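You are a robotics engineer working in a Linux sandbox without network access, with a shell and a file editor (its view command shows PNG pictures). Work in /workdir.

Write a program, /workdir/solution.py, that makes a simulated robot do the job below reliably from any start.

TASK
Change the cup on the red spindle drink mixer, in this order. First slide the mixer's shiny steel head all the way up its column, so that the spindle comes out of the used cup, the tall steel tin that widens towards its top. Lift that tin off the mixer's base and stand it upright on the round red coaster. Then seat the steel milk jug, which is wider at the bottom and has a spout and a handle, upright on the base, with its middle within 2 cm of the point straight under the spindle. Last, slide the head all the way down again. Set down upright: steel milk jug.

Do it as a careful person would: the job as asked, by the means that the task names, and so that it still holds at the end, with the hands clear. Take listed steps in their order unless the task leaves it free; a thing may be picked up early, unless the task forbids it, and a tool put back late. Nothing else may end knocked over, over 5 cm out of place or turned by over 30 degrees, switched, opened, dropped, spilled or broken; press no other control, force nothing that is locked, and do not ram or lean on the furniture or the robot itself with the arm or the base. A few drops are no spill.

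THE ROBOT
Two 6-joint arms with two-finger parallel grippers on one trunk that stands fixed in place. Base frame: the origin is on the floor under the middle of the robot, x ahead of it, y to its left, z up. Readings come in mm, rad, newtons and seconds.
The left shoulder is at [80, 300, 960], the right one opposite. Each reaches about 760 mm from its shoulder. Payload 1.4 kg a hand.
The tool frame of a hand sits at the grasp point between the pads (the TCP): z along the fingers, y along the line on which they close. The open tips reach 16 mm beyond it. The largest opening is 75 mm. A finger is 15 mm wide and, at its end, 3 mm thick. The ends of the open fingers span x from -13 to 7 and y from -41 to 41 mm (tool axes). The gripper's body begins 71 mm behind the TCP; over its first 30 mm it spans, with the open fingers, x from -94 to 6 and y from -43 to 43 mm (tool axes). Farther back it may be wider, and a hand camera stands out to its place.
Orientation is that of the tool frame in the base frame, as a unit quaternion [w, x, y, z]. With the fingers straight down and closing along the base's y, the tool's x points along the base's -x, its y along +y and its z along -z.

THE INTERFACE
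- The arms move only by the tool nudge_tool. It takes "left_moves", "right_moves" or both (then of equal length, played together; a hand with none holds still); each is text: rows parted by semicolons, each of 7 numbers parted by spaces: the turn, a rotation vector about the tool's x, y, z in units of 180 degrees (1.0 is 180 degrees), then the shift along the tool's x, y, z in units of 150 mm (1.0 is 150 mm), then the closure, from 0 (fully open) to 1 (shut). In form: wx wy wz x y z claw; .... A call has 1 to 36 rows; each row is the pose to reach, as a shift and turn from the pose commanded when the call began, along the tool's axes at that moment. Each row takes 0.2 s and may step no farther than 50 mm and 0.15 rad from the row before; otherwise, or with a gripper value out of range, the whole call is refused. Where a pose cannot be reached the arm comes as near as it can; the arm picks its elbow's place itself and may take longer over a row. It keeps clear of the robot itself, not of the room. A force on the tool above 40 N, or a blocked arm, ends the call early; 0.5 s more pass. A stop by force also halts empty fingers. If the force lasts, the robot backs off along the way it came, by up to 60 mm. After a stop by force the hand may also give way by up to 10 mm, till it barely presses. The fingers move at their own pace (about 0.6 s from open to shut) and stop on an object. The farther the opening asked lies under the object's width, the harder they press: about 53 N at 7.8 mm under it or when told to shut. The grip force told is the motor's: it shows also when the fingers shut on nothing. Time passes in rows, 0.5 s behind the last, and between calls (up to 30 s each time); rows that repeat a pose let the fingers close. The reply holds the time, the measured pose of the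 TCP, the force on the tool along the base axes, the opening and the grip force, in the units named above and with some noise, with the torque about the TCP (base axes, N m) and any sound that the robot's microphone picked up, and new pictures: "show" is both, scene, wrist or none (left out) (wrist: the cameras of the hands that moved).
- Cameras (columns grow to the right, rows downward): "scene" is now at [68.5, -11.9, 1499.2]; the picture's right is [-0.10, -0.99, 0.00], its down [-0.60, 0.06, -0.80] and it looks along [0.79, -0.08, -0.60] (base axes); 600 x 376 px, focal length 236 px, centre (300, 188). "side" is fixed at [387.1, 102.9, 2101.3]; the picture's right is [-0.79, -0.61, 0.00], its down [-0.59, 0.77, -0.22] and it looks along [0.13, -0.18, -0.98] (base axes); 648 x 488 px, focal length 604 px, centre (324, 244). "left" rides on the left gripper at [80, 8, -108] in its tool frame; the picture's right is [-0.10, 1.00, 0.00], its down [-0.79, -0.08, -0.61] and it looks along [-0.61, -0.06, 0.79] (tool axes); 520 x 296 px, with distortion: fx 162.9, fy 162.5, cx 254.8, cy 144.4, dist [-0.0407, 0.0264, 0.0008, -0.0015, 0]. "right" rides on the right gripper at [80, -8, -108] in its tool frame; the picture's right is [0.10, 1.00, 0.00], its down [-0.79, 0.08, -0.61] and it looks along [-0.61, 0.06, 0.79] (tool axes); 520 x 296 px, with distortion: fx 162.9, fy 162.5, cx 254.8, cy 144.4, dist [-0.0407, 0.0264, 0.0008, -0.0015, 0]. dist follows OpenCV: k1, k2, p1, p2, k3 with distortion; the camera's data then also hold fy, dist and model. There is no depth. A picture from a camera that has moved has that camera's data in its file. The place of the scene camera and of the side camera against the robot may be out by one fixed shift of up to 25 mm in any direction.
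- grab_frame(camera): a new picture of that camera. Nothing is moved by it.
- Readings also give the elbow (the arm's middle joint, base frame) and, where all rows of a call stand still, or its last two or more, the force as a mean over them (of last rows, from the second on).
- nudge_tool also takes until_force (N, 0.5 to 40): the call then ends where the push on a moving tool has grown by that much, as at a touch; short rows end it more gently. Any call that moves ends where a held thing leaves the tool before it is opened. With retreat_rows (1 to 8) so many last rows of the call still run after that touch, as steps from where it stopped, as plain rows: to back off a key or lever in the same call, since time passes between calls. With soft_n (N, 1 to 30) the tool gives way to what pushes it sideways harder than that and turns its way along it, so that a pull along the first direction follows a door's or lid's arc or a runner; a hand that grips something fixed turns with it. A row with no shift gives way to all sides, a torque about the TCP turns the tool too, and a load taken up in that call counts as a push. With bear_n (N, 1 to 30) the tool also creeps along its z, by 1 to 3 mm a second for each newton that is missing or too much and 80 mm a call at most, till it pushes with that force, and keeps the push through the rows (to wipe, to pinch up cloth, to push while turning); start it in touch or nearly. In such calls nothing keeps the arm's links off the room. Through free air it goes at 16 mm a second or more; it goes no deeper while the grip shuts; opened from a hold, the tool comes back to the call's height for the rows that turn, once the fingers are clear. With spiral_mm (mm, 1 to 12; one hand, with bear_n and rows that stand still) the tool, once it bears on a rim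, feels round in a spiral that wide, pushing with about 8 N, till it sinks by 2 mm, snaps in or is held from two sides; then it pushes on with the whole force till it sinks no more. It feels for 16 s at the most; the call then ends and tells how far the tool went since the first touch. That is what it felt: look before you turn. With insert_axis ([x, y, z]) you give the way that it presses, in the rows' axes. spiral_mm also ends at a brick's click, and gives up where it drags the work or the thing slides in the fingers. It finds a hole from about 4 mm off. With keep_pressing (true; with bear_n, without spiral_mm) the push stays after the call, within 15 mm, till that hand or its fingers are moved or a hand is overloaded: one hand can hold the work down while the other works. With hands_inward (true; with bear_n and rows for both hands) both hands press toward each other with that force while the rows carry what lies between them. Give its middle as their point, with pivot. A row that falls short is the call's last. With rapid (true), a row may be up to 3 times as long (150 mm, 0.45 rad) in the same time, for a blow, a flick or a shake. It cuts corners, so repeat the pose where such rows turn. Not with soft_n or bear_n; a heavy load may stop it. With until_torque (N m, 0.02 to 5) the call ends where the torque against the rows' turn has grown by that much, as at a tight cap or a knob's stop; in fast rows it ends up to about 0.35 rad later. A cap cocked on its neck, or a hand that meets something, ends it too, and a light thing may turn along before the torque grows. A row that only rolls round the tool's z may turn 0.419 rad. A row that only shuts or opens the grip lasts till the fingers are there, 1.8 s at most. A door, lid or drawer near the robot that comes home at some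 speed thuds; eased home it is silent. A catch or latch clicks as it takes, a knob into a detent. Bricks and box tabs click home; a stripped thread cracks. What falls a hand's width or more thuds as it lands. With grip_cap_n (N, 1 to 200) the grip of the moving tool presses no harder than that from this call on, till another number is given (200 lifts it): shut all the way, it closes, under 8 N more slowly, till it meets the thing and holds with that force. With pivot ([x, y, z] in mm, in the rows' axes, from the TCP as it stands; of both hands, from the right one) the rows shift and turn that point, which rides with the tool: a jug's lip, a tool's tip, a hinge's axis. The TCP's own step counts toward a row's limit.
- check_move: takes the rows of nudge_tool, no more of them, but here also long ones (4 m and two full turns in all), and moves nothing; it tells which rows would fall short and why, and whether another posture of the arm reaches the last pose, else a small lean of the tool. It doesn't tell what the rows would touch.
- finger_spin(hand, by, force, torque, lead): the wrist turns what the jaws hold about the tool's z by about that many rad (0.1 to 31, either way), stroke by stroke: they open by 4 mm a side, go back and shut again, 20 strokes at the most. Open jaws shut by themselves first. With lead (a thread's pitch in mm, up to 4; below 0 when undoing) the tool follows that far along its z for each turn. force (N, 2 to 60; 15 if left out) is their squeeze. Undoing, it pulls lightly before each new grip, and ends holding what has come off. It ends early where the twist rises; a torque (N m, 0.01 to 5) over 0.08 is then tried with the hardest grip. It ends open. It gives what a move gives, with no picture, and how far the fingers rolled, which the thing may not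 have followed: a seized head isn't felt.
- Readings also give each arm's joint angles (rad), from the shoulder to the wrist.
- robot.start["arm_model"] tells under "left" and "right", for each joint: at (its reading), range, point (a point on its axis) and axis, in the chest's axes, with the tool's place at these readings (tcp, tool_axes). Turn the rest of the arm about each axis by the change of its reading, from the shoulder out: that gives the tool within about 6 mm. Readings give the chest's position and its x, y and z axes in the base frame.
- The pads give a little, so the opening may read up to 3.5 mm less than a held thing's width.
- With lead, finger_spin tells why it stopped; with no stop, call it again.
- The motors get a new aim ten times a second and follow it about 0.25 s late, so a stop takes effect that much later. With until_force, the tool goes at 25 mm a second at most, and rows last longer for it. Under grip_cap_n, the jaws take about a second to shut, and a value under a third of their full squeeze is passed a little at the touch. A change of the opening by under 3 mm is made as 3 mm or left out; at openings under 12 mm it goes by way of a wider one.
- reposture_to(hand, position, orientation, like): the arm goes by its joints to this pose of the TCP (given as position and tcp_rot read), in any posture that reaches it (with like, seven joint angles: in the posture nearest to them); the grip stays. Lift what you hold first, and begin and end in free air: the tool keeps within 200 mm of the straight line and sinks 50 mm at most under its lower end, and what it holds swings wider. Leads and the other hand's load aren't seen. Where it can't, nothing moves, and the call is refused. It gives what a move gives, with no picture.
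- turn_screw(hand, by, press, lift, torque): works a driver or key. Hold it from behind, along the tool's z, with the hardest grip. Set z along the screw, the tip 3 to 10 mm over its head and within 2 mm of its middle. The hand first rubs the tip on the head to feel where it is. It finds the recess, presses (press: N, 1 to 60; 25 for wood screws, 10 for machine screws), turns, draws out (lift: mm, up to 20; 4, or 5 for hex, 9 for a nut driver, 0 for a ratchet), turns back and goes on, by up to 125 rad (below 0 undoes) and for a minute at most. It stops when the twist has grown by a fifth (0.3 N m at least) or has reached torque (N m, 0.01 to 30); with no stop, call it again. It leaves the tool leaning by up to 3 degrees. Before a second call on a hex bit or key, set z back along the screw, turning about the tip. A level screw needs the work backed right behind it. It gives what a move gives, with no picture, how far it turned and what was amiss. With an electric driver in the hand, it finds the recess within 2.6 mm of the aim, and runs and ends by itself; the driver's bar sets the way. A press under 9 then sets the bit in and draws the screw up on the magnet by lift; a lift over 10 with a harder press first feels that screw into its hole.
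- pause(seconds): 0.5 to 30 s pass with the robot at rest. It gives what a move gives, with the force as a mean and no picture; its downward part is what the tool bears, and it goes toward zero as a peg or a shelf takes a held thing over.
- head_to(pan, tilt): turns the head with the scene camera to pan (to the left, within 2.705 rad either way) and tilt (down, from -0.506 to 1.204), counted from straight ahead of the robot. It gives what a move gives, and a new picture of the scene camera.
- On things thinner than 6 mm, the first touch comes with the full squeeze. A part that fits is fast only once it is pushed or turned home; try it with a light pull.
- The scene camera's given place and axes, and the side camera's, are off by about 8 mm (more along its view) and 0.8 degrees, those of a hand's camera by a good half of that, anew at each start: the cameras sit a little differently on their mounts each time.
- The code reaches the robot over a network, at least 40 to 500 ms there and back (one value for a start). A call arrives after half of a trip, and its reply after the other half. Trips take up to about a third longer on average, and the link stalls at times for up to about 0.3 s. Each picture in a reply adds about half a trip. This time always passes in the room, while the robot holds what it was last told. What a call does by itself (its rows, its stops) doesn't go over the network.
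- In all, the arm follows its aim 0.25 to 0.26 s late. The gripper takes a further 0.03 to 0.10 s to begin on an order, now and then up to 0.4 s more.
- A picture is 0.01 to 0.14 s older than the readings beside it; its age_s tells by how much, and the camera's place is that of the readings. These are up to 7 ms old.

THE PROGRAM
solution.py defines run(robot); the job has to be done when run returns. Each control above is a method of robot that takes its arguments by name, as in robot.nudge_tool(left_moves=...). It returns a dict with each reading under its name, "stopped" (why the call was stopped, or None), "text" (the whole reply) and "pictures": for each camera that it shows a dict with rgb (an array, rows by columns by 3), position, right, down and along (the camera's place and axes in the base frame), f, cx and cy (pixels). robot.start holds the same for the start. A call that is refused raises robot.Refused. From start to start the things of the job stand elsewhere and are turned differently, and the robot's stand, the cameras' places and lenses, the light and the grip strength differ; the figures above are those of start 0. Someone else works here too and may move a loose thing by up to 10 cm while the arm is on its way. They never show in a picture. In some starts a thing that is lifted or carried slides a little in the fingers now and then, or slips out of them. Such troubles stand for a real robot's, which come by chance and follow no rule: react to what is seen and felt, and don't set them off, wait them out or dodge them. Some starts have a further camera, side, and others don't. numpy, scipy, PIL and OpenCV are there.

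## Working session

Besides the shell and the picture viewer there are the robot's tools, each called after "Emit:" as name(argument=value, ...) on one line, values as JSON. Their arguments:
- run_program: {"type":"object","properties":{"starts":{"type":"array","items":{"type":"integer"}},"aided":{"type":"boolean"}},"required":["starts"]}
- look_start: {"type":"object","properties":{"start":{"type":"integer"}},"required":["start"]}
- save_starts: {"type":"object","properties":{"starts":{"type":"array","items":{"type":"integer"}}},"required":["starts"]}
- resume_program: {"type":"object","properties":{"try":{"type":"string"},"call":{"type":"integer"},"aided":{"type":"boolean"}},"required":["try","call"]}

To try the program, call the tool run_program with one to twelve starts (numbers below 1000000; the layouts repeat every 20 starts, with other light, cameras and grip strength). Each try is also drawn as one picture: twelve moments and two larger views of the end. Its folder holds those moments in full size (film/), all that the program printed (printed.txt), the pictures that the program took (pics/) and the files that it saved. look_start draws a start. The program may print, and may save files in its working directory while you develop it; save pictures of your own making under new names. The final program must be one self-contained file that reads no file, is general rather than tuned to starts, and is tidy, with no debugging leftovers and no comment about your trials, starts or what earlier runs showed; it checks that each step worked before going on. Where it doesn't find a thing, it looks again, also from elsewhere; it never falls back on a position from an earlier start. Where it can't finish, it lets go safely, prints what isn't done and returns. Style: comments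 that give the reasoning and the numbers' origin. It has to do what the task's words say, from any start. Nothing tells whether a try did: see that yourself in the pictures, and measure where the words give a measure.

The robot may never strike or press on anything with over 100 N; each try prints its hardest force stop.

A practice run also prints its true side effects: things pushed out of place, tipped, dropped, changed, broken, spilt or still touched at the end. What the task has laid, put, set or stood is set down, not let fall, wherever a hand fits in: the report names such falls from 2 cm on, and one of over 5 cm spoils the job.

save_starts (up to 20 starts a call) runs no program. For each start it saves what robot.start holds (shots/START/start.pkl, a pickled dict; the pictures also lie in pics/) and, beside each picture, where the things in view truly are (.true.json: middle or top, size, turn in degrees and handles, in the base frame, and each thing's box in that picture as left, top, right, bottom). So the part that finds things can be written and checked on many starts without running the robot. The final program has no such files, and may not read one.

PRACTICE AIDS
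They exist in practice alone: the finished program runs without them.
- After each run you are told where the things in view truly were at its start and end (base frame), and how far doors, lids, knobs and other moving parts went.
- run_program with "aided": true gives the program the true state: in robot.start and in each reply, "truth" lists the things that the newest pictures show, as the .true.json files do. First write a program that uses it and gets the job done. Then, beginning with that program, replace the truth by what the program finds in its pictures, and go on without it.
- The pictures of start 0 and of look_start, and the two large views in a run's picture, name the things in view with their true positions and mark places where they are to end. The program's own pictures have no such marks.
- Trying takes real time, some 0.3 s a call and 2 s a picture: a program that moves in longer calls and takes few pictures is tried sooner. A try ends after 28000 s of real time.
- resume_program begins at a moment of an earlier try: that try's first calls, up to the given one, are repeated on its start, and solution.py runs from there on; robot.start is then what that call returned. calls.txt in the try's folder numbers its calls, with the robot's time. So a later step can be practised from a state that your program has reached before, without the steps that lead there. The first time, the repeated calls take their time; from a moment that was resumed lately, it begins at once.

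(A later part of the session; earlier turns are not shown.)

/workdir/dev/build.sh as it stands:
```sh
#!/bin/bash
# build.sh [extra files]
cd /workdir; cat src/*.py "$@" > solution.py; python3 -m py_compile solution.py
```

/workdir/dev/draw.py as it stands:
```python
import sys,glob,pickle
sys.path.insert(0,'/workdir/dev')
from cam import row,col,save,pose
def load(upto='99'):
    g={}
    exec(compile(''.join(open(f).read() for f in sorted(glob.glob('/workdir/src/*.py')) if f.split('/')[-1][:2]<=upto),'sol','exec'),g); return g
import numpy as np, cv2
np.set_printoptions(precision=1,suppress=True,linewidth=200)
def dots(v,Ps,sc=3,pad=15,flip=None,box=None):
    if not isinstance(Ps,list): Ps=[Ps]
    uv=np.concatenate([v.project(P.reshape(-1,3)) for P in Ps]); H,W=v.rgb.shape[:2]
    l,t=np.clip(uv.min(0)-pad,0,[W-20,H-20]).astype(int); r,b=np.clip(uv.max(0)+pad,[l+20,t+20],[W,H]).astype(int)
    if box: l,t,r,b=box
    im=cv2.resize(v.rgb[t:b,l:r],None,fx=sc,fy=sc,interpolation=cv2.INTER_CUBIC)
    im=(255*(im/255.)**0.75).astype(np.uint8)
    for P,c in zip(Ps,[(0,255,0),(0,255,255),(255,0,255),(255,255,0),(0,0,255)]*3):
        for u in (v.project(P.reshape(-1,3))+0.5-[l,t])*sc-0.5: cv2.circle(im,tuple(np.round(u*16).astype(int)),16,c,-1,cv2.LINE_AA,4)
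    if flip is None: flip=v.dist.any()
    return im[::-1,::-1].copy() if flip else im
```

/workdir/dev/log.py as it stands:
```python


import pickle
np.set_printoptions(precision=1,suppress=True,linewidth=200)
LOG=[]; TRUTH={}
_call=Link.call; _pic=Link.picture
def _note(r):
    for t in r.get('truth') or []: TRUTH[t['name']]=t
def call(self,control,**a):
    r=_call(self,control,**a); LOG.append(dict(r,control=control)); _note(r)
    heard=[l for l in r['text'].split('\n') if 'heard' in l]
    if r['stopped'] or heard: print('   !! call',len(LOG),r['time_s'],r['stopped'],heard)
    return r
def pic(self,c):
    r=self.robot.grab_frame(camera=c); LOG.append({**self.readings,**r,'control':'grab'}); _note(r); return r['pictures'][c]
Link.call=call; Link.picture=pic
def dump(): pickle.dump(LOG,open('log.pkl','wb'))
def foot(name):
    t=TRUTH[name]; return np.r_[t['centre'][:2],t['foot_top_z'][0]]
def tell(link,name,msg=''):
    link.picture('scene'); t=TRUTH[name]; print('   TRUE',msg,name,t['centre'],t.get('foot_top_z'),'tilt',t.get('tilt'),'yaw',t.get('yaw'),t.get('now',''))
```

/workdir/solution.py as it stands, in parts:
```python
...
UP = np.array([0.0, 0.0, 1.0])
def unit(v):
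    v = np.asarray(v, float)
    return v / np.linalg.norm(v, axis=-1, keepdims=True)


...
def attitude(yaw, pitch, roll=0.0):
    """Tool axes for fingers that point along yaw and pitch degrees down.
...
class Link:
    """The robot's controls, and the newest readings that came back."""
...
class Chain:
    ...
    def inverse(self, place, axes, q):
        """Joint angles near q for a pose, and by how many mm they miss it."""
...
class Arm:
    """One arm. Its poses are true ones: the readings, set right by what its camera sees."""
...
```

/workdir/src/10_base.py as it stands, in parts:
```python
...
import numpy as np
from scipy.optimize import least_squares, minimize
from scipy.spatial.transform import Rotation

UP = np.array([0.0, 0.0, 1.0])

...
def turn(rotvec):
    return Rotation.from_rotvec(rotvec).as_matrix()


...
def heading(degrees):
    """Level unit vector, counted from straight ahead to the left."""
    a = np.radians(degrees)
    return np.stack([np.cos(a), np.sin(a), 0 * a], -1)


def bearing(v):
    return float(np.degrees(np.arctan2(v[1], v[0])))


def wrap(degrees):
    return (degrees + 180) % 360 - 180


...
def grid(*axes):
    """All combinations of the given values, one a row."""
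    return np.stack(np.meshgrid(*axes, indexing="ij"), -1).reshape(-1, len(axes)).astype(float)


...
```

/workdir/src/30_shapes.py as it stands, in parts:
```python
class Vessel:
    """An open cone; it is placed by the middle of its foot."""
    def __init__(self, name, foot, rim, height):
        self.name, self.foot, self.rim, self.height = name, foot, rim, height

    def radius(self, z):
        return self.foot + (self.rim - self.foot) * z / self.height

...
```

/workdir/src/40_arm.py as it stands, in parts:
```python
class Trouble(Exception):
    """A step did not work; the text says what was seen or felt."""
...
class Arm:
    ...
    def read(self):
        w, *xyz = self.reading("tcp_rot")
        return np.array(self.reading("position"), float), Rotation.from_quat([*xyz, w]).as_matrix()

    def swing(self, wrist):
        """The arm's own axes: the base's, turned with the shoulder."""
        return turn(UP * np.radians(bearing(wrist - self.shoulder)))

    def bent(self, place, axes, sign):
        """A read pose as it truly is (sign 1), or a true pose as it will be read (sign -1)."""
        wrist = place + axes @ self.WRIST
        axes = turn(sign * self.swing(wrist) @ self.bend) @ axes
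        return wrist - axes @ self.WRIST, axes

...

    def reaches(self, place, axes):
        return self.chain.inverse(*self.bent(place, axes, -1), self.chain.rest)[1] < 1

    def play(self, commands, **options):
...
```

View /workdir/dev/a.png

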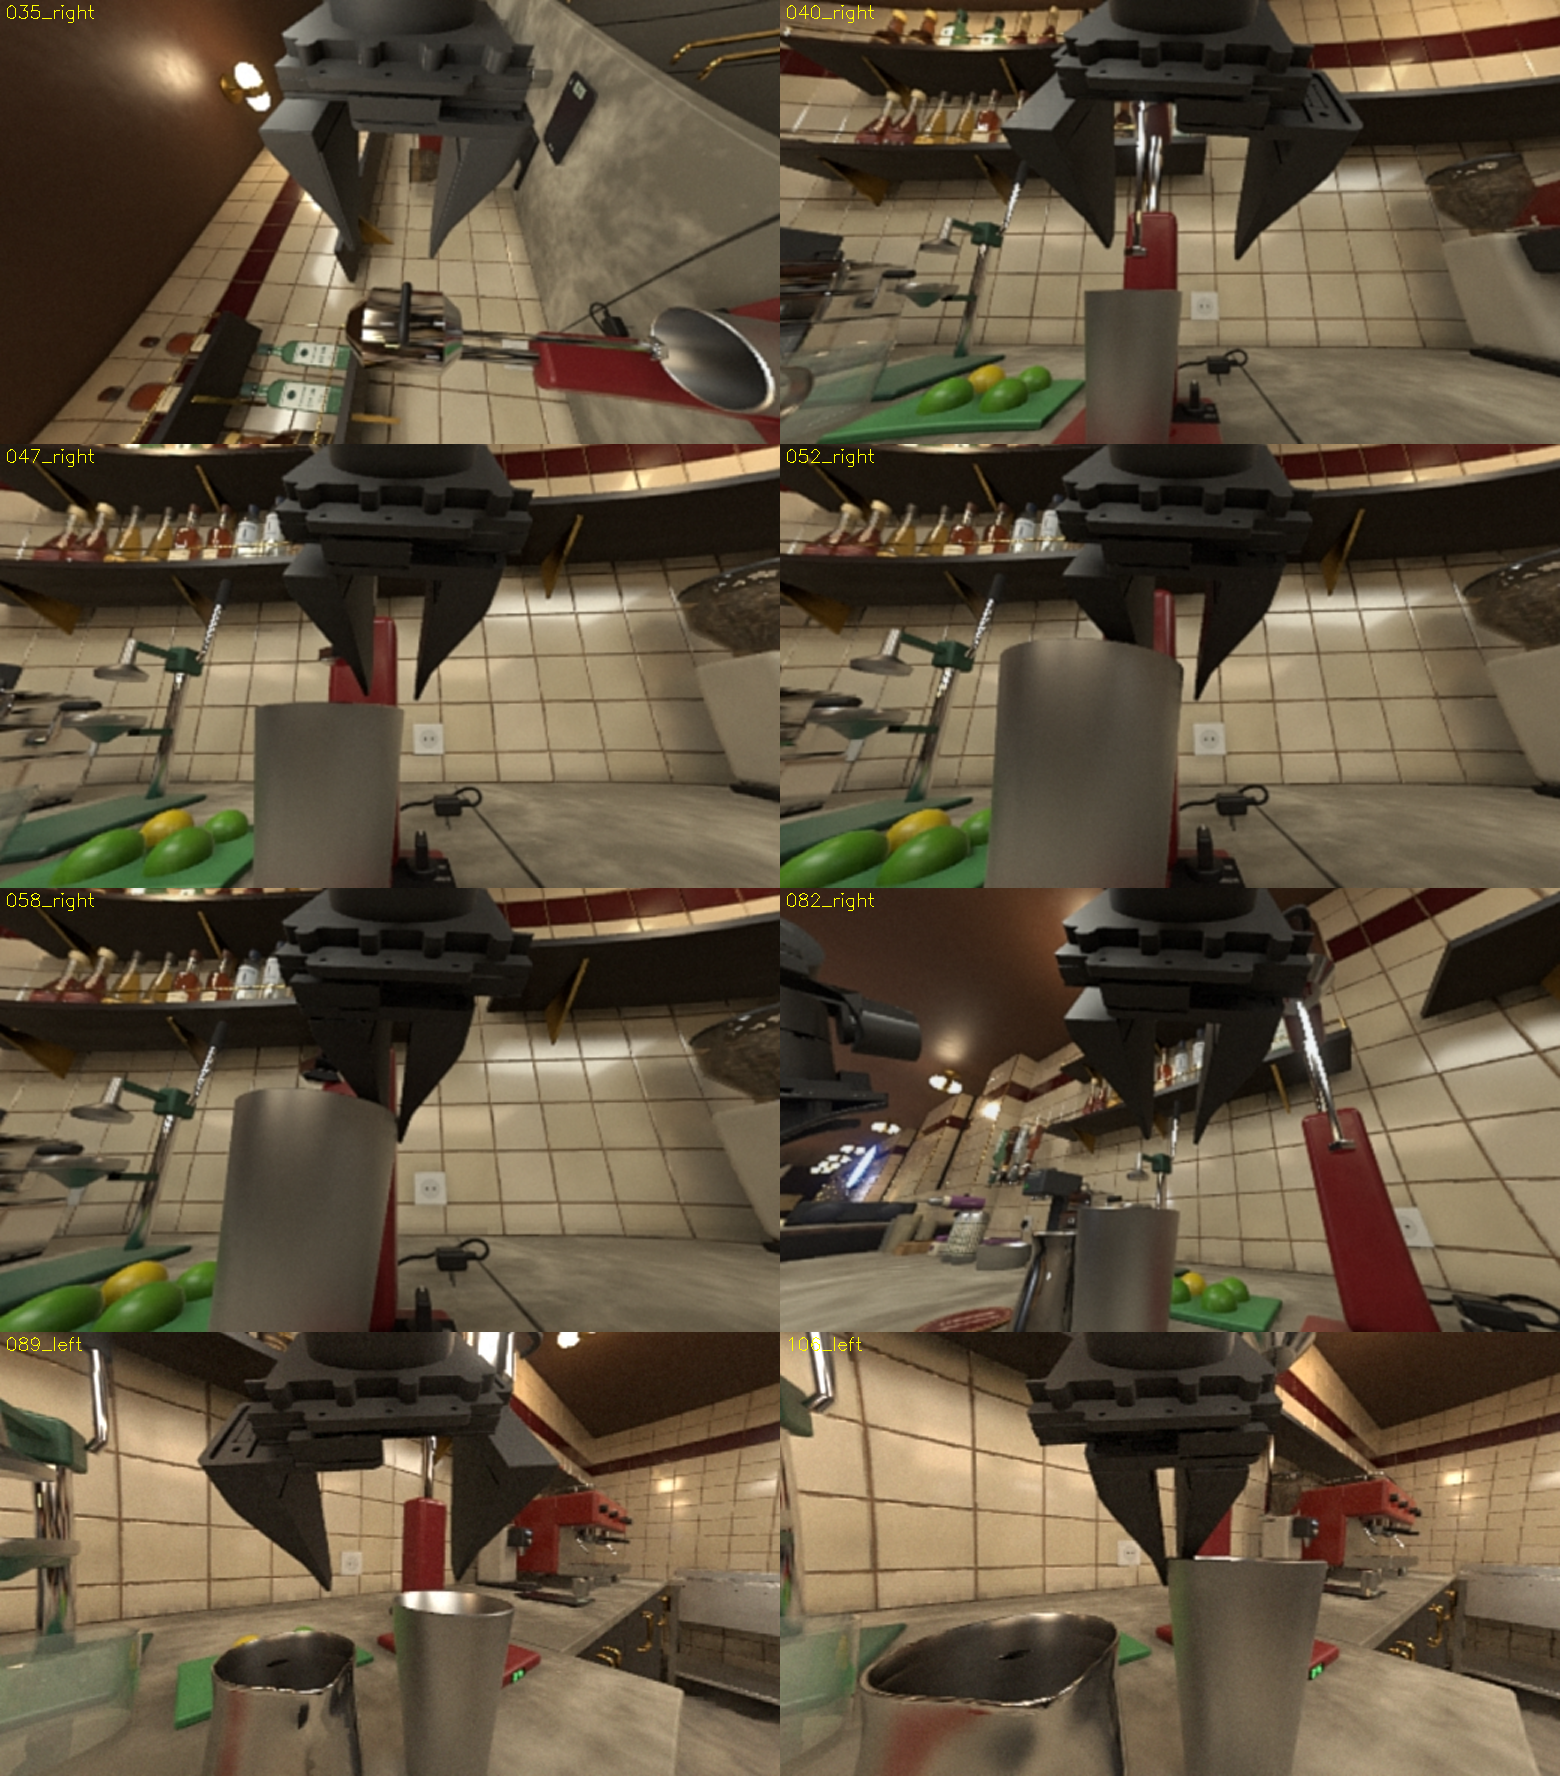

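```bash
cd /workdir
cat > dev/t1.py <<'E'
from draw import *
g=load('40'); globals().update({k:v for k,v in g.items() if not k.startswith('__')})
S=pickle.load(open('shots/7/start.pkl','rb'))
class R: start=S
link=Link(R); a=Arm(link,'right'); c=a.chain
print(c.tool.T@(c.points[5]-c.tcp),c.tool.T@(c.points[4]-c.tcp),c.tool.T@(c.points[3]-c.tcp),np.linalg.norm(np.diff(c.points,axis=0),axis=1))
rng=np.random.default_rng(0); out=[]
for i in range(1500):
    p=np.r_[rng.uniform(300,760),rng.uniform(-400,200),rng.uniform(990,1200)]; A=attitude(rng.uniform(-40,70),rng.uniform(10,45),rng.uniform(-6,6))
    q,e=c.inverse(p,A,c.rest)
    P5=p+A@[-44,0,-166.5]; n=unit(np.cross(UP,P5-a.shoulder)); s=A[:,2]@n
    P4=P5-74*unit(A[:,2]-s*n); sh=np.r_[a.shoulder[:2],960]+20*np.cross(n,UP)
    out.append([np.linalg.norm(P4-sh),np.degrees(np.arcsin(s)),e,*np.degrees(q)])
out=np.array(out); ok=out[:,2]<1
print(out[ok,0].max(),out[ok,0].min(),np.abs(out[ok,1]).max())
print(out[~ok&(out[:,0]<512)])
E
python3 dev/t1.py
```

```text
[ -43.9   -0.1 -131. ] [ -83.5   -0.2 -166.3] [ -44.    -0.1 -240.3] [ 45.5 264.  252.2  83.8  53.1]
517.1751762949464 151.10695614210516 79.18893686527682
[[ 438.9   60.   222.8  -46.1   31.5   53.3   88.    25.3 -118. ]
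 [ 471.9   48.1   67.5  -26.5    9.    59.8   88.    41.9  -76.5]
 [ 443.2   65.    72.1  -38.3   35.5   73.    88.    23.2 -118. ]
 [ 467.8  -71.6  115.5   71.    49.    54.7   88.   164.6  118. ]
 [ 491.6  -44.    93.    36.2    8.    44.8   88.   134.    58.2]
 [ 468.9  -67.3  128.1   60.3    7.9   56.8   88.   157.3   95. ]
 [ 476.2  -71.5   84.    71.1   19.5   56.9   88.   161.5   89.4]
 [ 366.6   53.9   41.5  -36.5    1.7  102.9   88.    36.  -113.5]
 [ 479.4   41.5   38.3   -2.3    4.    56.9   88.    48.5  -62.2]
 [ 509.9   78.3   12.   -22.6   48.6   32.8   88.    11.7  -76.4]
 [ 414.8   70.6   51.1  -47.3  -10.    86.2   88.    19.4  -82.5]
 [ 489.2  -55.1  112.6   59.9   29.8   45.6   88.   145.1   97.3]
 [ 437.8   49.4  169.6  -32.8    6.5   66.7   88.    40.6 -103. ]
 [ 490.4   68.   326.6  -38.5   21.7   14.8   88.    17.8 -110.8]
 [ 447.8   62.5  210.7  -46.4   13.9   56.2   88.    27.4 -113.1]
 [ 480.7  -50.7   13.1   57.4   30.1   56.7   88.   140.7   88.3]
 [ 443.6   60.5  130.2  -42.4   15.7   69.1   88.    29.4 -108.6]
 [ 509.4   65.   320.   -36.9   24.5   11.8   88.    18.  -118. ]
 [ 397.7   65.4   93.7  -37.9   -4.8   90.2   88.    24.5 -109.4]
 [ 498.2  -62.9   30.4   67.    38.3   44.3   88.   152.9   87.2]
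 [ 481.3   72.9  136.3  -24.6   13.9   48.2   88.    17.   -85.7]]
```

```bash
cd /workdir; python3 - <<'E'
import pickle
L=pickle.load(open('runs/010_start7/log.pkl','rb'))
for i,r in enumerate(L):
    if i>55:
        t={x['name']:x for x in r.get('truth') or []}
        print(i+1,r['control'],r['time_s'],len(t),[ (n[:6],t[n]['centre']) for n in ('mixing tin','steel milk jug','cork coaster') if n in t], r['left_position'] if i>98 else '')
E
```

```text
57 nudge_tool 87.5 14 [('mixing', [554.0, -35.0, 966.0]), ('steel ', [615.0, 88.0, 955.0]), ('cork c', [596.0, 265.0, 902.0])] 
58 nudge_tool 88.8 14 [('mixing', [557.0, -33.0, 966.0]), ('steel ', [615.0, 88.0, 955.0]), ('cork c', [596.0, 265.0, 902.0])] 
59 nudge_tool 90.0 14 [('mixing', [559.0, -32.0, 966.0]), ('steel ', [615.0, 88.0, 955.0]), ('cork c', [596.0, 265.0, 902.0])] 
60 nudge_tool 91.3 14 [('mixing', [561.0, -30.0, 966.0]), ('steel ', [615.0, 88.0, 955.0]), ('cork c', [596.0, 265.0, 902.0])] 
61 nudge_tool 92.6 14 [('mixing', [564.0, -28.0, 967.0]), ('steel ', [615.0, 88.0, 955.0]), ('cork c', [596.0, 265.0, 902.0])] 
62 nudge_tool 93.9 14 [('mixing', [566.0, -27.0, 968.0]), ('steel ', [615.0, 88.0, 955.0]), ('cork c', [596.0, 265.0, 902.0])] 
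63 nudge_tool 95.1 14 [('mixing', [570.0, -24.0, 968.0]), ('steel ', [615.0, 88.0, 955.0]), ('cork c', [596.0, 265.0, 902.0])] 
64 grab 95.1 14 [('mixing', [570.0, -24.0, 968.0]), ('steel ', [615.0, 88.0, 955.0]), ('cork c', [596.0, 265.0, 902.0])] 
65 nudge_tool 96.9 14 [('mixing', [570.0, -24.0, 968.0]), ('steel ', [615.0, 88.0, 955.0]), ('cork c', [596.0, 265.0, 902.0])] 
66 nudge_tool 98.5 14 [('mixing', [575.0, -21.0, 966.0]), ('steel ', [615.0, 88.0, 955.0]), ('cork c', [596.0, 265.0, 902.0])] 
67 grab 98.5 14 [('mixing', [575.0, -21.0, 966.0]), ('steel ', [615.0, 88.0, 955.0]), ('cork c', [596.0, 265.0, 902.0])] 
68 nudge_tool 101.7 14 [('mixing', [576.0, -19.0, 965.0]), ('steel ', [615.0, 88.0, 955.0]), ('cork c', [596.0, 265.0, 902.0])] 
69 grab 101.7 14 [('mixing', [576.0, -19.0, 965.0]), ('steel ', [615.0, 88.0, 955.0]), ('cork c', [596.0, 265.0, 902.0])] 
70 grab 101.7 14 [('mixing', [576.0, -19.0, 965.0]), ('steel ', [615.0, 88.0, 955.0]), ('cork c', [596.0, 265.0, 902.0])] 
71 nudge_tool 104.5 9 [('mixing', [576.0, -19.0, 965.0]), ('steel ', [615.0, 88.0, 955.0]), ('cork c', [596.0, 265.0, 902.0])] 
72 nudge_tool 107.2 13 [('mixing', [576.0, -19.0, 965.0]), ('steel ', [615.0, 88.0, 955.0]), ('cork c', [596.0, 265.0, 902.0])] 
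73 grab 107.2 13 [('mixing', [576.0, -19.0, 965.0]), ('steel ', [615.0, 88.0, 955.0]), ('cork c', [596.0, 265.0, 902.0])] 
74 nudge_tool 109.6 14 [('mixing', [576.0, -19.0, 965.0]), ('steel ', [615.0, 88.0, 955.0]), ('cork c', [596.0, 265.0, 902.0])] 
75 nudge_tool 110.7 14 [('mixing', [576.0, -19.0, 965.0]), ('steel ', [615.0, 88.0, 955.0]), ('cork c', [596.0, 265.0, 902.0])] 
76 grab 110.7 14 [('mixing', [576.0, -19.0, 965.0]), ('steel ', [615.0, 88.0, 955.0]), ('cork c', [596.0, 265.0, 902.0])] 
77 nudge_tool 112.9 14 [('mixing', [576.0, -19.0, 965.0]), ('steel ', [615.0, 88.0, 955.0]), ('cork c', [596.0, 265.0, 902.0])] 
78 nudge_tool 114.2 14 [('mixing', [576.0, -19.0, 965.0]), ('steel ', [615.0, 88.0, 955.0]), ('cork c', [596.0, 265.0, 902.0])] 
79 grab 114.2 14 [('mixing', [576.0, -19.0, 965.0]), ('steel ', [615.0, 88.0, 955.0]), ('cork c', [596.0, 265.0, 902.0])] 
80 nudge_tool 116.4 14 [('mixing', [576.0, -19.0, 965.0]), ('steel ', [615.0, 88.0, 955.0]), ('cork c', [596.0, 265.0, 902.0])] 
81 nudge_tool 117.5 14 [('mixing', [576.0, -19.0, 965.0]), ('steel ', [615.0, 88.0, 955.0]), ('cork c', [596.0, 265.0, 902.0])] 
82 grab 117.5 14 [('mixing', [576.0, -19.0, 965.0]), ('steel ', [615.0, 88.0, 955.0]), ('cork c', [596.0, 265.0, 902.0])] 
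83 grab 117.5 14 [('mixing', [576.0, -19.0, 965.0]), ('steel ', [615.0, 88.0, 955.0]), ('cork c', [596.0, 265.0, 902.0])] 
84 nudge_tool 119.7 14 [('mixing', [584.0, -21.0, 966.0]), ('steel ', [615.0, 88.0, 955.0]), ('cork c', [596.0, 265.0, 902.0])] 
85 grab 119.7 14 [('mixing', [584.0, -21.0, 966.0]), ('steel ', [615.0, 88.0, 955.0]), ('cork c', [596.0, 265.0, 902.0])] 
86 grab 119.7 14 [('mixing', [584.0, -21.0, 966.0]), ('steel ', [615.0, 88.0, 955.0]), ('cork c', [596.0, 265.0, 902.0])] 
87 nudge_tool 121.7 14 [('mixing', [580.0, -19.0, 969.0]), ('steel ', [615.0, 88.0, 955.0]), ('cork c', [596.0, 265.0, 902.0])] 
88 nudge_tool 122.6 14 [('mixing', [581.0, -19.0, 974.0]), ('steel ', [615.0, 88.0, 955.0]), ('cork c', [596.0, 265.0, 902.0])] 
89 nudge_tool 123.5 14 [('mixing', [580.0, -19.0, 974.0]), ('steel ', [615.0, 88.0, 955.0]), ('cork c', [596.0, 265.0, 902.0])] 
90 nudge_tool 124.4 14 [('mixing', [581.0, -19.0, 974.0]), ('steel ', [615.0, 88.0, 955.0]), ('cork c', [596.0, 265.0, 902.0])] 
91 nudge_tool 125.3 14 [('mixing', [580.0, -19.0, 974.0]), ('steel ', [615.0, 88.0, 955.0]), ('cork c', [596.0, 265.0, 902.0])] 
92 grab 125.3 14 [('mixing', [580.0, -19.0, 974.0]), ('steel ', [615.0, 88.0, 955.0]), ('cork c', [596.0, 265.0, 902.0])] 
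93 grab 125.3 14 [('mixing', [580.0, -19.0, 974.0]), ('steel ', [615.0, 88.0, 955.0]), ('cork c', [596.0, 265.0, 902.0])] 
94 nudge_tool 126.8 14 [('mixing', [580.0, -19.0, 974.0]), ('steel ', [615.0, 88.0, 955.0]), ('cork c', [596.0, 265.0, 902.0])] 
95 nudge_tool 127.7 14 [('mixing', [580.0, -19.0, 974.0]), ('steel ', [615.0, 88.0, 955.0]), ('cork c', [596.0, 265.0, 902.0])] 
96 nudge_tool 128.8 14 [('mixing', [580.0, -19.0, 974.0]), ('steel ', [615.0, 88.0, 955.0]), ('cork c', [596.0, 265.0, 902.0])] 
97 nudge_tool 129.9 14 [('mixing', [580.0, -20.0, 975.0]), ('steel ', [615.0, 88.0, 955.0]), ('cork c', [596.0, 265.0, 902.0])] 
98 nudge_tool 130.9 14 [('mixing', [580.0, -20.0, 975.0]), ('steel ', [615.0, 88.0, 955.0]), ('cork c', [596.0, 265.0, 902.0])] 
99 grab 130.9 14 [('mixing', [580.0, -20.0, 975.0]), ('steel ', [615.0, 88.0, 955.0]), ('cork c', [596.0, 265.0, 902.0])] 
100 nudge_tool 135.9 14 [('mixing', [599.0, 259.0, 984.0]), ('steel ', [615.0, 336.0, 955.0]), ('cork c', [581.0, 423.0, 902.0])] [604.0, 301.9, 1050.4]
101 nudge_tool 139.8 13 [('mixing', [639.0, 256.0, 971.0]), ('steel ', [614.0, 337.0, 955.0]), ('cork c', [580.0, 425.0, 902.0])] [628.3, 303.6, 1027.1]
102 nudge_tool 142.0 13 [('mixing', [646.0, 263.0, 971.0]), ('steel ', [614.0, 337.0, 955.0]), ('cork c', [580.0, 425.0, 902.0])] [628.5, 305.7, 1034.4]
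```

```bash
cd /workdir; python3 - <<'E'
import re
s=open('src/10_base.py').read()
s=s.replace("from scipy.optimize import least_squares, minimize\n","from scipy.optimize import least_squares\nfrom scipy.sparse import coo_matrix\nfrom scipy.sparse.csgraph import dijkstra\n")
s=s.replace('''def bearing(v):''','''def spin(degrees):
    """Rotation about the plumb line; for an array of angles, one each."""
    return turn(np.radians(degrees)[..., None] * UP)


def flat(v):
    """Level length of a vector."""
    return np.hypot(v[..., 0], v[..., 1])


def bearing(v):''')
open('src/10_base.py','w').write(s)
s=open('src/40_arm.py').read()
s=s.replace("return turn(UP * np.radians(bearing(wrist - self.shoulder)))","return spin(bearing(wrist - self.shoulder))")
s=s.replace('''    def reaches(self, place, axes):
        return self.chain.inverse(*self.bent(place, axes, -1), self.chain.rest)[1] < 1
''','''    def reaches(self, places, axes):
        """Whether poses (any number) lie within reach; the lengths are the arm model's."""
        knuckle = places + axes @ np.array([-44.0, 0.0, -166.0]) - self.chain.points[0]
        across = unit(np.cross(UP, knuckle))
        aside = (axes[..., 2] * across).sum(-1, keepdims=True)
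        wrist = knuckle - 74 * unit(axes[..., 2] - aside * across) - 20 * np.cross(across, UP) - 41 * UP
        # Upper arm and forearm make 516 mm; a wrist turned aside by over 40 degrees runs out of range.
        return (np.linalg.norm(wrist, axis=-1) < 506) & (np.abs(aside[..., 0]) < np.sin(np.radians(40)))
''')
open('src/40_arm.py','w').write(s)
E
cat > src/60_plan.py <<'E'


class Grasp:
    """A pinch on a vessel's rim: both vessels are too wide for the jaws.

    The fingers point along the wall, on its left (side 1) or right (-1),
    one inside and one outside. Offset and axes give the tool against the
    vessel's foot while the hand points straight ahead.
    """

    def __init__(self, arm, vessel, side, pitch):
        self.arm, self.vessel, self.side, self.pitch = arm, vessel, side, pitch
        # A flat finger can lie along some 38 mm of the round wall; the steeper, the deeper it gets.
        slope = np.tan(np.radians(pitch))
        depth = min(38 * slope, 24)
        slant = np.arctan2(vessel.rim - vessel.foot, vessel.height)
        self.axes = turn([-side * slant, 0, 0]) @ attitude(0, pitch)
        tip = np.array([depth / slope / 2, side * (vessel.radius(vessel.height - depth / 2) - 4),
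                        vessel.height - depth])
        self.offset = tip - self.axes @ np.array([5.0, 0.0, 16.0])

    def pose(self, foot, yaw, back=0.0, up=0.0):
        turned = spin(yaw)
        return foot + turned @ (self.offset + np.array([-back, 0, up])), turned @ self.axes

    def parts(self, back=0.0, up=0.0):
        """The hand's low parts as balls against the vessel's foot: its camera, stalk and fingers."""
        balls = [((80, -8 * self.arm.side, -108), 26), ((40, 0, -120), 26), ((-15, 0, -55), 30), ((-5, 0, 0), 15)]
        return [(self.offset + np.array([-back, 0, up]) + self.axes @ c - r * UP, r) for c, r in balls]


class Ways:
    """Where a grasp can take its vessel: a lattice of places on the counter and yaws of the hand.

    The vessel is carried low, so that it stays upright if it slips: each
    state has the least lift that clears what stands there, and lift costs.
    """

    PLACES = np.arange(380, 801, 20), np.arange(-400, 461, 20)
    YAWS = np.arange(-60, 61, 10)
    MARGIN = 18  # the arm's lag, and the doubt in where things stand
    HOVER = 15

    def __init__(self, grasp, relief, handle=None):
        self.shape = len(self.PLACES[0]), len(self.PLACES[1]), len(self.YAWS)
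        states = grid(*self.PLACES, self.YAWS)
        self.feet, self.yaws = states * (1, 1, 0) + COUNTER * UP, states[:, 2]
        vessel, turned = grasp.vessel, spin(self.yaws)

        def needed(parts):
            tops = [relief.highest(self.feet + turned @ low, r + self.MARGIN) for low, r in parts]
            return np.max([np.where(top > 0, top - low[2], -np.inf) for top, (low, _) in zip(tops, parts)], 0)

        body = [(z * UP, max(vessel.radius(z), vessel.radius(z + 45))) for z in (0, 45, 90)]
        if handle is not None:
            body.append((HANDLE_OUT * heading(handle) + 25 * UP, 18))
        hand = needed(grasp.parts())
        self.lift = np.maximum(np.maximum(hand, needed(body)), 0) + self.HOVER
        # 15 mm more leave room for the command, which leads by the load.
        place, axes = grasp.pose(self.feet, self.yaws)
        self.open = grasp.arm.reaches(place + (self.lift[:, None] + 15) * UP, axes)
        self.hand_fits = self.open & (np.maximum(hand, needed(grasp.parts(60, 30))) < -5)
        self.may_stand = (self.hand_fits & (relief.highest(self.feet, vessel.reach + 30) == 0)
                          & relief.on_counter(self.feet, vessel.foot + 20))

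        tight = relief.highest(self.feet, vessel.reach + 2 * self.MARGIN) > self.lift
        cost = self.lift / self.HOVER + tight + 20 * ~relief.on_counter(self.feet, 20)
        index = np.arange(len(states)).reshape(self.shape)
        padded = np.pad(np.where(self.open.reshape(self.shape), index, -1), 1, constant_values=-1)
        starts, ends, costs = [], [], []
        for step in grid(*[(-1, 0, 1)] * 3).astype(int):
            end = padded[tuple(slice(1 + s, 1 + s + n) for s, n in zip(step, self.shape))].ravel()
            start = np.flatnonzero(self.open & (end >= 0) & step.any())
            starts.append(start)
            ends.append(end[start])
            costs.append(np.linalg.norm(step * (20, 20, 10)) * (cost[start] + cost[end[start]]) / 2)
        self.graph = coo_matrix((np.concatenate(costs), (np.concatenate(starts), np.concatenate(ends))),
                                shape=(len(states),) * 2).tocsr()

    def at(self, place):
        """The states at a place, one for each yaw."""
        distance = flat(self.feet - place)
        return np.flatnonzero(distance == distance.min())[:len(self.YAWS)]

    def spread(self, starts):
        """Cost of the best way to each state, and the state before it."""
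        return dijkstra(self.graph, indices=starts, min_only=True, return_predecessors=True)[:2]

    def path(self, start, end):
        """(foot, yaw) from state to state, or None. Each is as high as its neighbours need."""
        cost, before = self.spread([start])
        if not np.isfinite(cost[end]):
            return None
        states = [end]
        while states[0] != start:
            states.insert(0, before[states[0]])
        lifts = [self.lift[states[max(k - 1, 0):k + 2]].max() for k in range(len(states))]
        return [(self.feet[s] + lift * UP, self.yaws[s]) for s, lift in zip(states, lifts)]


def ends_at(ways, grasp, bench, thing, handle=None):
    """The states from which the vessel is set on the coaster or slid into the mixer."""
    if thing is MIXER:
        return gates(ways, grasp, bench, handle)
    states = ways.at(bench.place[thing])
    return states[ways.hand_fits[states]]


def gates(ways, grasp, bench, handle=None):
    """The states before the mixer from which the vessel passes straight in or out."""
    states = ways.at(bench.gate())
    yaws = ways.yaws[states]
    aside = wrap(yaws - bench.yaw[MIXER])
    place, axes = grasp.pose(bench.place[MIXER] + 30 * UP, yaws)
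    # Steeper than 27 degrees, the gripper's body would overhang the spindle.
    good = ways.open[states] & grasp.arm.reaches(place, axes) & (np.abs(aside) < 26) & (grasp.pitch < 27)
    if handle is not None:
        good &= np.abs(wrap(aside + handle)) > 35  # the handle has to miss the column
    return states[good]


def grasps_of(arm, vessel):
    """The grasps to try, each with what it costs (in mm of way): shallow ones hold less well."""
    return [(Grasp(arm, vessel, side, pitch), cost + 60 * (side != arm.side))
            for pitch, cost in ((35, 0), (25, 60), (17, 600)) for side in (1, -1)]


def plan_transfer(arms, bench, vessel, goal):
    """The best next carry as (grasp, yaw, place, yaw there); place is None if it ends at the goal.

    Where no arm reaches both ends, the vessel is stood where the other can take it.
    """
    relief = bench.relief(without=vessel)
    plain = {arm: [(g, c, Ways(g, relief)) for g, c in grasps_of(arm, vessel)] for arm in arms}
    onward = {}
    for arm in arms:
        onward[arm] = np.inf
        for grasp, extra, ways in plain[arm]:
            ends = ends_at(ways, grasp, bench, goal)
            if len(ends):
                cost = np.where(ways.may_stand, ways.spread(ends)[0] + extra, np.inf)
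                onward[arm] = np.minimum(onward[arm], cost.reshape(ways.shape).min(-1, keepdims=True))
    options = []
    for arm, other in (arms, arms[::-1]):
        for grasp, extra, ways in plain[arm]:
            if bench.on_base(vessel):
                starts = gates(ways, grasp, bench)
            else:
                starts = ways.at(bench.place[vessel])
                starts = starts[ways.hand_fits[starts]]
            for start in starts:
                yaw, handle, own = ways.yaws[start], None, ways
                if vessel is JUG:
                    handle = wrap(bench.yaw[JUG] - yaw)
                    # The fingers lie along the wall from 30 degrees before their middle to 30 behind.
                    if not 55 <= abs(wrap(handle - 90 * grasp.side)) <= 115:
                        continue
                    own = Ways(grasp, relief, handle)
                cost = own.spread([start])[0] + extra + own.awkward + own.awkward[start]
                options += [(cost[end], grasp, yaw, None, own.yaws[end])
                            for end in ends_at(own, grasp, bench, goal, handle)]
                cost = (np.where(own.may_stand, cost, np.inf).reshape(own.shape) + onward[other]).ravel()
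                end = np.argmin(cost)
                options.append((cost[end] + 1500, grasp, yaw, own.feet[end], own.yaws[end]))
    best = min(options, key=lambda option: option[0], default=(np.inf,))
    if not np.isfinite(best[0]):
        raise Trouble(f"no arm has a clear way for the {vessel.name}")
    return best[1:]
E
python3 - <<'E'
s=open('/workdir/src/60_plan.py').read()
s=s.replace('''        self.hand_fits =''','''        outward = self.feet - grasp.arm.shoulder
        self.awkward = 0.1 * (self.yaws - np.degrees(np.arctan2(outward[:, 1], outward[:, 0]))) ** 2
        self.hand_fits =''')
open('/workdir/src/60_plan.py','w').write(s)
s=open('/workdir/src/30_shapes.py').read()
s=s.replace("        self.name, self.foot, self.rim, self.height = name, foot, rim, height\n","        self.name, self.foot, self.rim, self.height = name, foot, rim, height\n        self.reach = max(foot, rim)\n")
open('/workdir/src/30_shapes.py','w').write(s)
E
cat > src/50_bench.py <<'E'


COUNTER = 900.0
BASE_HEIGHT = 20.0
HANDLE_OUT = 60.0
TIN = Vessel("tin", 30, 42.7, 130)
JUG = Vessel("jug", 44, 34.5, 110)
MIXER = 'mixer'
COASTER = 'coaster'


class Relief:
    """How high things stand over the counter, on a grid of 5 mm."""

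    ORIGIN, CELL, SIZE = np.array([100.0, -700.0]), 5.0, (200, 280)

    def __init__(self, edge):
        self.edge = edge
        self.top = np.zeros(self.SIZE, np.float32)
        self.points = grid(*map(range, self.SIZE)).reshape(*self.SIZE, 2) * self.CELL + self.ORIGIN
        self._grown = {}

    def add_post(self, place, radius, height):
        self.top = np.maximum(self.top, np.float32(height) * (flat(self.points - place[:2]) <= radius))

    def add_box(self, place, yaw, xs, ys, height):
        x, y = np.moveaxis((self.points - place[:2]) @ spin(yaw)[:2, :2], -1, 0)
        inside = (x >= xs[0]) & (x <= xs[1]) & (y >= ys[0]) & (y <= ys[1])
        self.top = np.maximum(self.top, np.float32(height) * inside)

    def highest(self, places, radius):
        """The greatest height within a radius of each place."""
        n = int(round(radius / self.CELL))
        if n not in self._grown:
            self._grown[n] = cv2.dilate(self.top, cv2.getStructuringElement(cv2.MORPH_ELLIPSE, (2 * n + 1,) * 2))
        cells = np.clip(np.round((places[:, :2] - self.ORIGIN) / self.CELL), 0, np.subtract(self.SIZE, 1))
        return self._grown[n][tuple(cells.astype(int).T)]

    def on_counter(self, places, margin):
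        return places[:, 0] > self.edge + margin


class Bench:
    def __init__(self):
        self.place, self.yaw = {}, {}
        self.edge = None

    def gate(self):
        """The place before the mixer where a vessel is just clear of its base."""
        return self.place[MIXER] - 120 * heading(self.yaw[MIXER]) - BASE_HEIGHT * UP

    def on_base(self, vessel):
        x, y, _ = (self.place[vessel] - self.place[MIXER]) @ spin(self.yaw[MIXER])
        return x > -70 and abs(y) < 75

    def relief(self, without):
        relief = Relief(self.edge)
        seat, yaw = self.place[MIXER], self.yaw[MIXER]
        relief.add_box(seat, yaw, (-70, 140), (-80, 80), BASE_HEIGHT)
        relief.add_box(seat, yaw, (-12, 140), (-32, 32), 450)
        relief.add_box(seat, yaw, (75, 400), (-900, 900), 90)
        relief.add_post(self.place[COASTER], 50, 5)
        for vessel in (TIN, JUG):
            if vessel is not without:
                height = vessel.height + self.place[vessel][2] - COUNTER
                relief.add_post(self.place[vessel], vessel.reach, height)
                if vessel is JUG:
                    relief.add_box(self.place[JUG], self.yaw[JUG], (-50, 77), (-12, 12), height)
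        return relief
E
cat > dev/t2.py <<'E'
from draw import *
import json,time
g=load('60'); globals().update({k:v for k,v in g.items() if not k.startswith('__')})
for n in range(20):
    S=pickle.load(open(f'shots/{n}/start.pkl','rb'))
    T={}
    for f in glob.glob(f'shots/{n}/pics/*.true.json'):
        J=json.load(open(f)); J=J if isinstance(J,list) else J.get('things',J)
        for t in J: T[t['name']]=t
    class R: start=S
    link=Link(R); arms=Arm(link,'left'),Arm(link,'right')
    b=Bench(); ft=lambda n:np.r_[T[n]['centre'][:2],T[n]['foot_top_z'][0]]
    b.place={MIXER:ft('mixing tin'),TIN:ft('mixing tin'),JUG:ft('steel milk jug'),COASTER:ft('cork coaster')+[0,0,5]}; b.yaw={MIXER:0.,JUG:0.}; b.edge=b.place[MIXER][0]-190
    print(n,'mixer',b.place[MIXER][:2],'jug',b.place[JUG][:2],'coaster',b.place[COASTER][:2])
    for v,goal in ((TIN,COASTER),(JUG,MIXER)):
        for k in range(3):
            t=time.time()
            try: gr,yaw,pl,y2=plan_transfer(arms,b,v,goal)
            except Trouble as e: print('    ',e); b.place[v]=b.place[goal]; break
            w=Ways(gr,b.relief(v),wrap(-yaw) if v is JUG else None)
            st=lambda p,y:[s for s in w.at(p) if w.yaws[s]==y][0]
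            end=pl if pl is not None else b.gate() if goal is MIXER else b.place[goal]
            path=w.path(st(b.gate() if b.on_base(v) else b.place[v],yaw),st(end,y2))
            P=np.array([p for p,_ in path])
            print('    ',v.name,gr.arm.name,gr.side,gr.pitch,yaw,'->',pl,y2,'n',len(P),'maxlift',P[:,2].max()-900,'xrange',P[:,0].min()-b.edge,P[:,0].max()-b.edge,'%.1fs'%(time.time()-t))
            b.place[v]=b.place[goal] if pl is None else pl
            if pl is None: break
E
python3 dev/t2.py
```

```text
0 mixer [ 670. -140.] jug [534.  72.] coaster [617. 191.]
     no arm has a clear way for the tin
     jug right -1 25 30.0 -> None -10.0 n 12 maxlift 35.0 xrange 40.0 60.0 1.8s
1 mixer [ 670. -190.] jug [531.  51.] coaster [673. 238.]
     tin right -1 17 10.0 -> [540. 200. 900.] 30.0 n 21 maxlift 125.0 xrange 20.0 60.0 0.4s
     tin left 1 35 -10.0 -> None 10.0 n 8 maxlift 20.0 xrange 60.0 200.0 0.5s
     jug right -1 25 30.0 -> None -10.0 n 14 maxlift 35.0 xrange 40.0 60.0 1.8s
2 mixer [ 620. -190.] jug [551.  13.] coaster [493. 143.]
     tin right -1 25 10.0 -> None 40.0 n 18 maxlift 125.0 xrange 30.0 70.0 0.4s
     jug right -1 25 30.0 -> None -10.0 n 12 maxlift 35.0 xrange 30.0 130.0 1.5s
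3 mixer [ 670. -240.] jug [594.  44.] coaster [535. 252.]
     tin right -1 25 10.0 -> [ 540. -100.  900.] 20.0 n 8 maxlift 15.0 xrange 40.0 60.0 0.4s
     tin left 1 25 -40.0 -> None -10.0 n 19 maxlift 125.0 xrange 40.0 60.0 0.5s
     jug right -1 25 30.0 -> None -10.0 n 15 maxlift 35.0 xrange 40.0 120.0 1.8s
4 mixer [ 670. -190.] jug [531.  86.] coaster [549. 314.]
     tin right -1 25 10.0 -> [540. -40. 900.] 30.0 n 9 maxlift 15.0 xrange 40.0 60.0 0.4s
     tin left 1 17 -20.0 -> None 0.0 n 21 maxlift 67.1406444412188 xrange 60.0 200.0 0.5s
     jug right -1 25 30.0 -> None -10.0 n 15 maxlift 35.0 xrange 40.0 60.0 1.7s
5 mixer [ 670. -190.] jug [603. 101.] coaster [541. 278.]
     tin right -1 25 10.0 -> [540. -20. 900.] 30.0 n 10 maxlift 15.0 xrange 40.0 60.0 0.4s
     tin left 1 35 -30.0 -> None 0.0 n 16 maxlift 125.0 xrange 40.0 60.0 0.5s
     jug right -1 25 30.0 -> None -10.0 n 16 maxlift 35.0 xrange 40.0 120.0 1.5s
6 mixer [ 670. -190.] jug [564.  10.] coaster [558. 318.]
     tin right -1 17 10.0 -> [560. 180. 900.] 40.0 n 20 maxlift 125.0 xrange 40.0 80.0 0.4s
     tin left 1 35 -10.0 -> None 0.0 n 8 maxlift 20.0 xrange 80.0 80.0 0.5s
     jug right -1 25 30.0 -> None -10.0 n 11 maxlift 35.0 xrange 40.0 80.0 1.9s
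7 mixer [ 670. -190.] jug [615.  88.] coaster [596. 265.]
     tin right -1 25 10.0 -> [540. -20. 900.] 30.0 n 10 maxlift 15.0 xrange 40.0 60.0 0.4s
     tin left 1 35 -30.0 -> None -10.0 n 15 maxlift 125.0 xrange 40.0 120.0 0.5s
     jug right -1 17 30.0 -> None -10.0 n 15 maxlift 35.0 xrange 40.0 140.0 1.4s
8 mixer [ 670. -140.] jug [620.  46.] coaster [625. 294.]
     tin right -1 25 20.0 -> [540. 160. 900.] 30.0 n 16 maxlift 125.0 xrange 40.0 60.0 0.4s
     tin left 1 35 -20.0 -> None 0.0 n 8 maxlift 20.0 xrange 60.0 140.0 0.5s
     jug right -1 25 30.0 -> None -10.0 n 12 maxlift 35.0 xrange 40.0 140.0 1.5s
9 mixer [ 670. -240.] jug [577. -35.] coaster [664. 266.]
     tin right -1 25 10.0 -> [560. 120. 900.] 40.0 n 19 maxlift 125.0 xrange 40.0 80.0 0.4s
     tin left 1 35 -20.0 -> None 0.0 n 8 maxlift 20.0 xrange 80.0 180.0 0.5s
     jug right -1 25 30.0 -> None -10.0 n 11 maxlift 35.0 xrange 40.0 100.0 1.8s
10 mixer [ 670. -290.] jug [ 601. -137.] coaster [578. 238.]
     tin right -1 25 0.0 -> [540.  20. 900.] 30.0 n 17 maxlift 125.0 xrange 40.0 60.0 0.5s
     tin left 1 35 -30.0 -> None -10.0 n 12 maxlift 20.0 xrange 60.0 100.0 0.6s
     jug right -1 25 30.0 -> None -10.0 n 12 maxlift 35.0 xrange 40.0 120.0 1.5s
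11 mixer [ 720. -240.] jug [570. -65.] coaster [708. 167.]
     tin right 1 17 10.0 -> [640.  60. 900.] 30.0 n 16 maxlift 125.0 xrange 70.0 110.0 0.4s
     tin left 1 25 -20.0 -> None -10.0 n 6 maxlift 20.0 xrange 110.0 170.0 0.5s
     jug right -1 17 30.0 -> None -10.0 n 10 maxlift 35.0 xrange 30.0 70.0 1.7s
12 mixer [ 620. -190.] jug [547. -28.] coaster [472. 216.]
     tin right -1 17 10.0 -> None 50.0 n 22 maxlift 125.0 xrange 30.0 70.0 0.4s
     jug right -1 25 30.0 -> None -10.0 n 11 maxlift 35.0 xrange 30.0 110.0 1.7s
13 mixer [ 670. -290.] jug [641. -43.] coaster [535. 203.]
     tin right -1 17 0.0 -> None 40.0 n 26 maxlift 20.0 xrange 40.0 60.0 0.5s
     jug right -1 25 30.0 -> None -10.0 n 14 maxlift 35.0 xrange 40.0 160.0 1.1s
14 mixer [ 720. -190.] jug [584.  67.] coaster [607. 223.]
     no arm has a clear way for the tin
     jug right -1 17 30.0 -> None -10.0 n 14 maxlift 35.0 xrange 30.0 70.0 1.6s
15 mixer [ 670. -190.] jug [615.  71.] coaster [550. 237.]
     tin right -1 25 10.0 -> [540. -40. 900.] 30.0 n 9 maxlift 15.0 xrange 40.0 60.0 0.4s
     tin left 1 35 -30.0 -> None -10.0 n 15 maxlift 125.0 xrange 40.0 60.0 0.5s
     jug right -1 17 30.0 -> None -10.0 n 15 maxlift 35.0 xrange 40.0 140.0 1.3s
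16 mixer [ 720. -240.] jug [619.  11.] coaster [588. 240.]
     no arm has a clear way for the tin
     jug right -1 17 30.0 -> None -10.0 n 14 maxlift 35.0 xrange 30.0 90.0 1.3s
17 mixer [ 620. -190.] jug [601. -30.] coaster [518. 156.]
     tin right -1 25 10.0 -> None 40.0 n 19 maxlift 35.0 xrange 30.0 90.0 0.4s
     jug right -1 25 30.0 -> None -10.0 n 14 maxlift 80.0 xrange 30.0 170.0 1.5s
18 mixer [ 720. -240.] jug [624. -14.] coaster [681. 168.]
     no arm has a clear way for the tin
     jug right -1 17 30.0 -> None -10.0 n 12 maxlift 35.0 xrange 30.0 90.0 1.4s
19 mixer [ 670. -190.] jug [622.  95.] coaster [522. 323.]
     tin right -1 25 10.0 -> [540. -20. 900.] 30.0 n 10 maxlift 15.0 xrange 40.0 60.0 0.4s
     tin left 1 35 -30.0 -> None 0.0 n 18 maxlift 80.0 xrange 40.0 60.0 0.5s
     jug right -1 17 30.0 -> None -10.0 n 16 maxlift 35.0 xrange 40.0 140.0 1.5s
```

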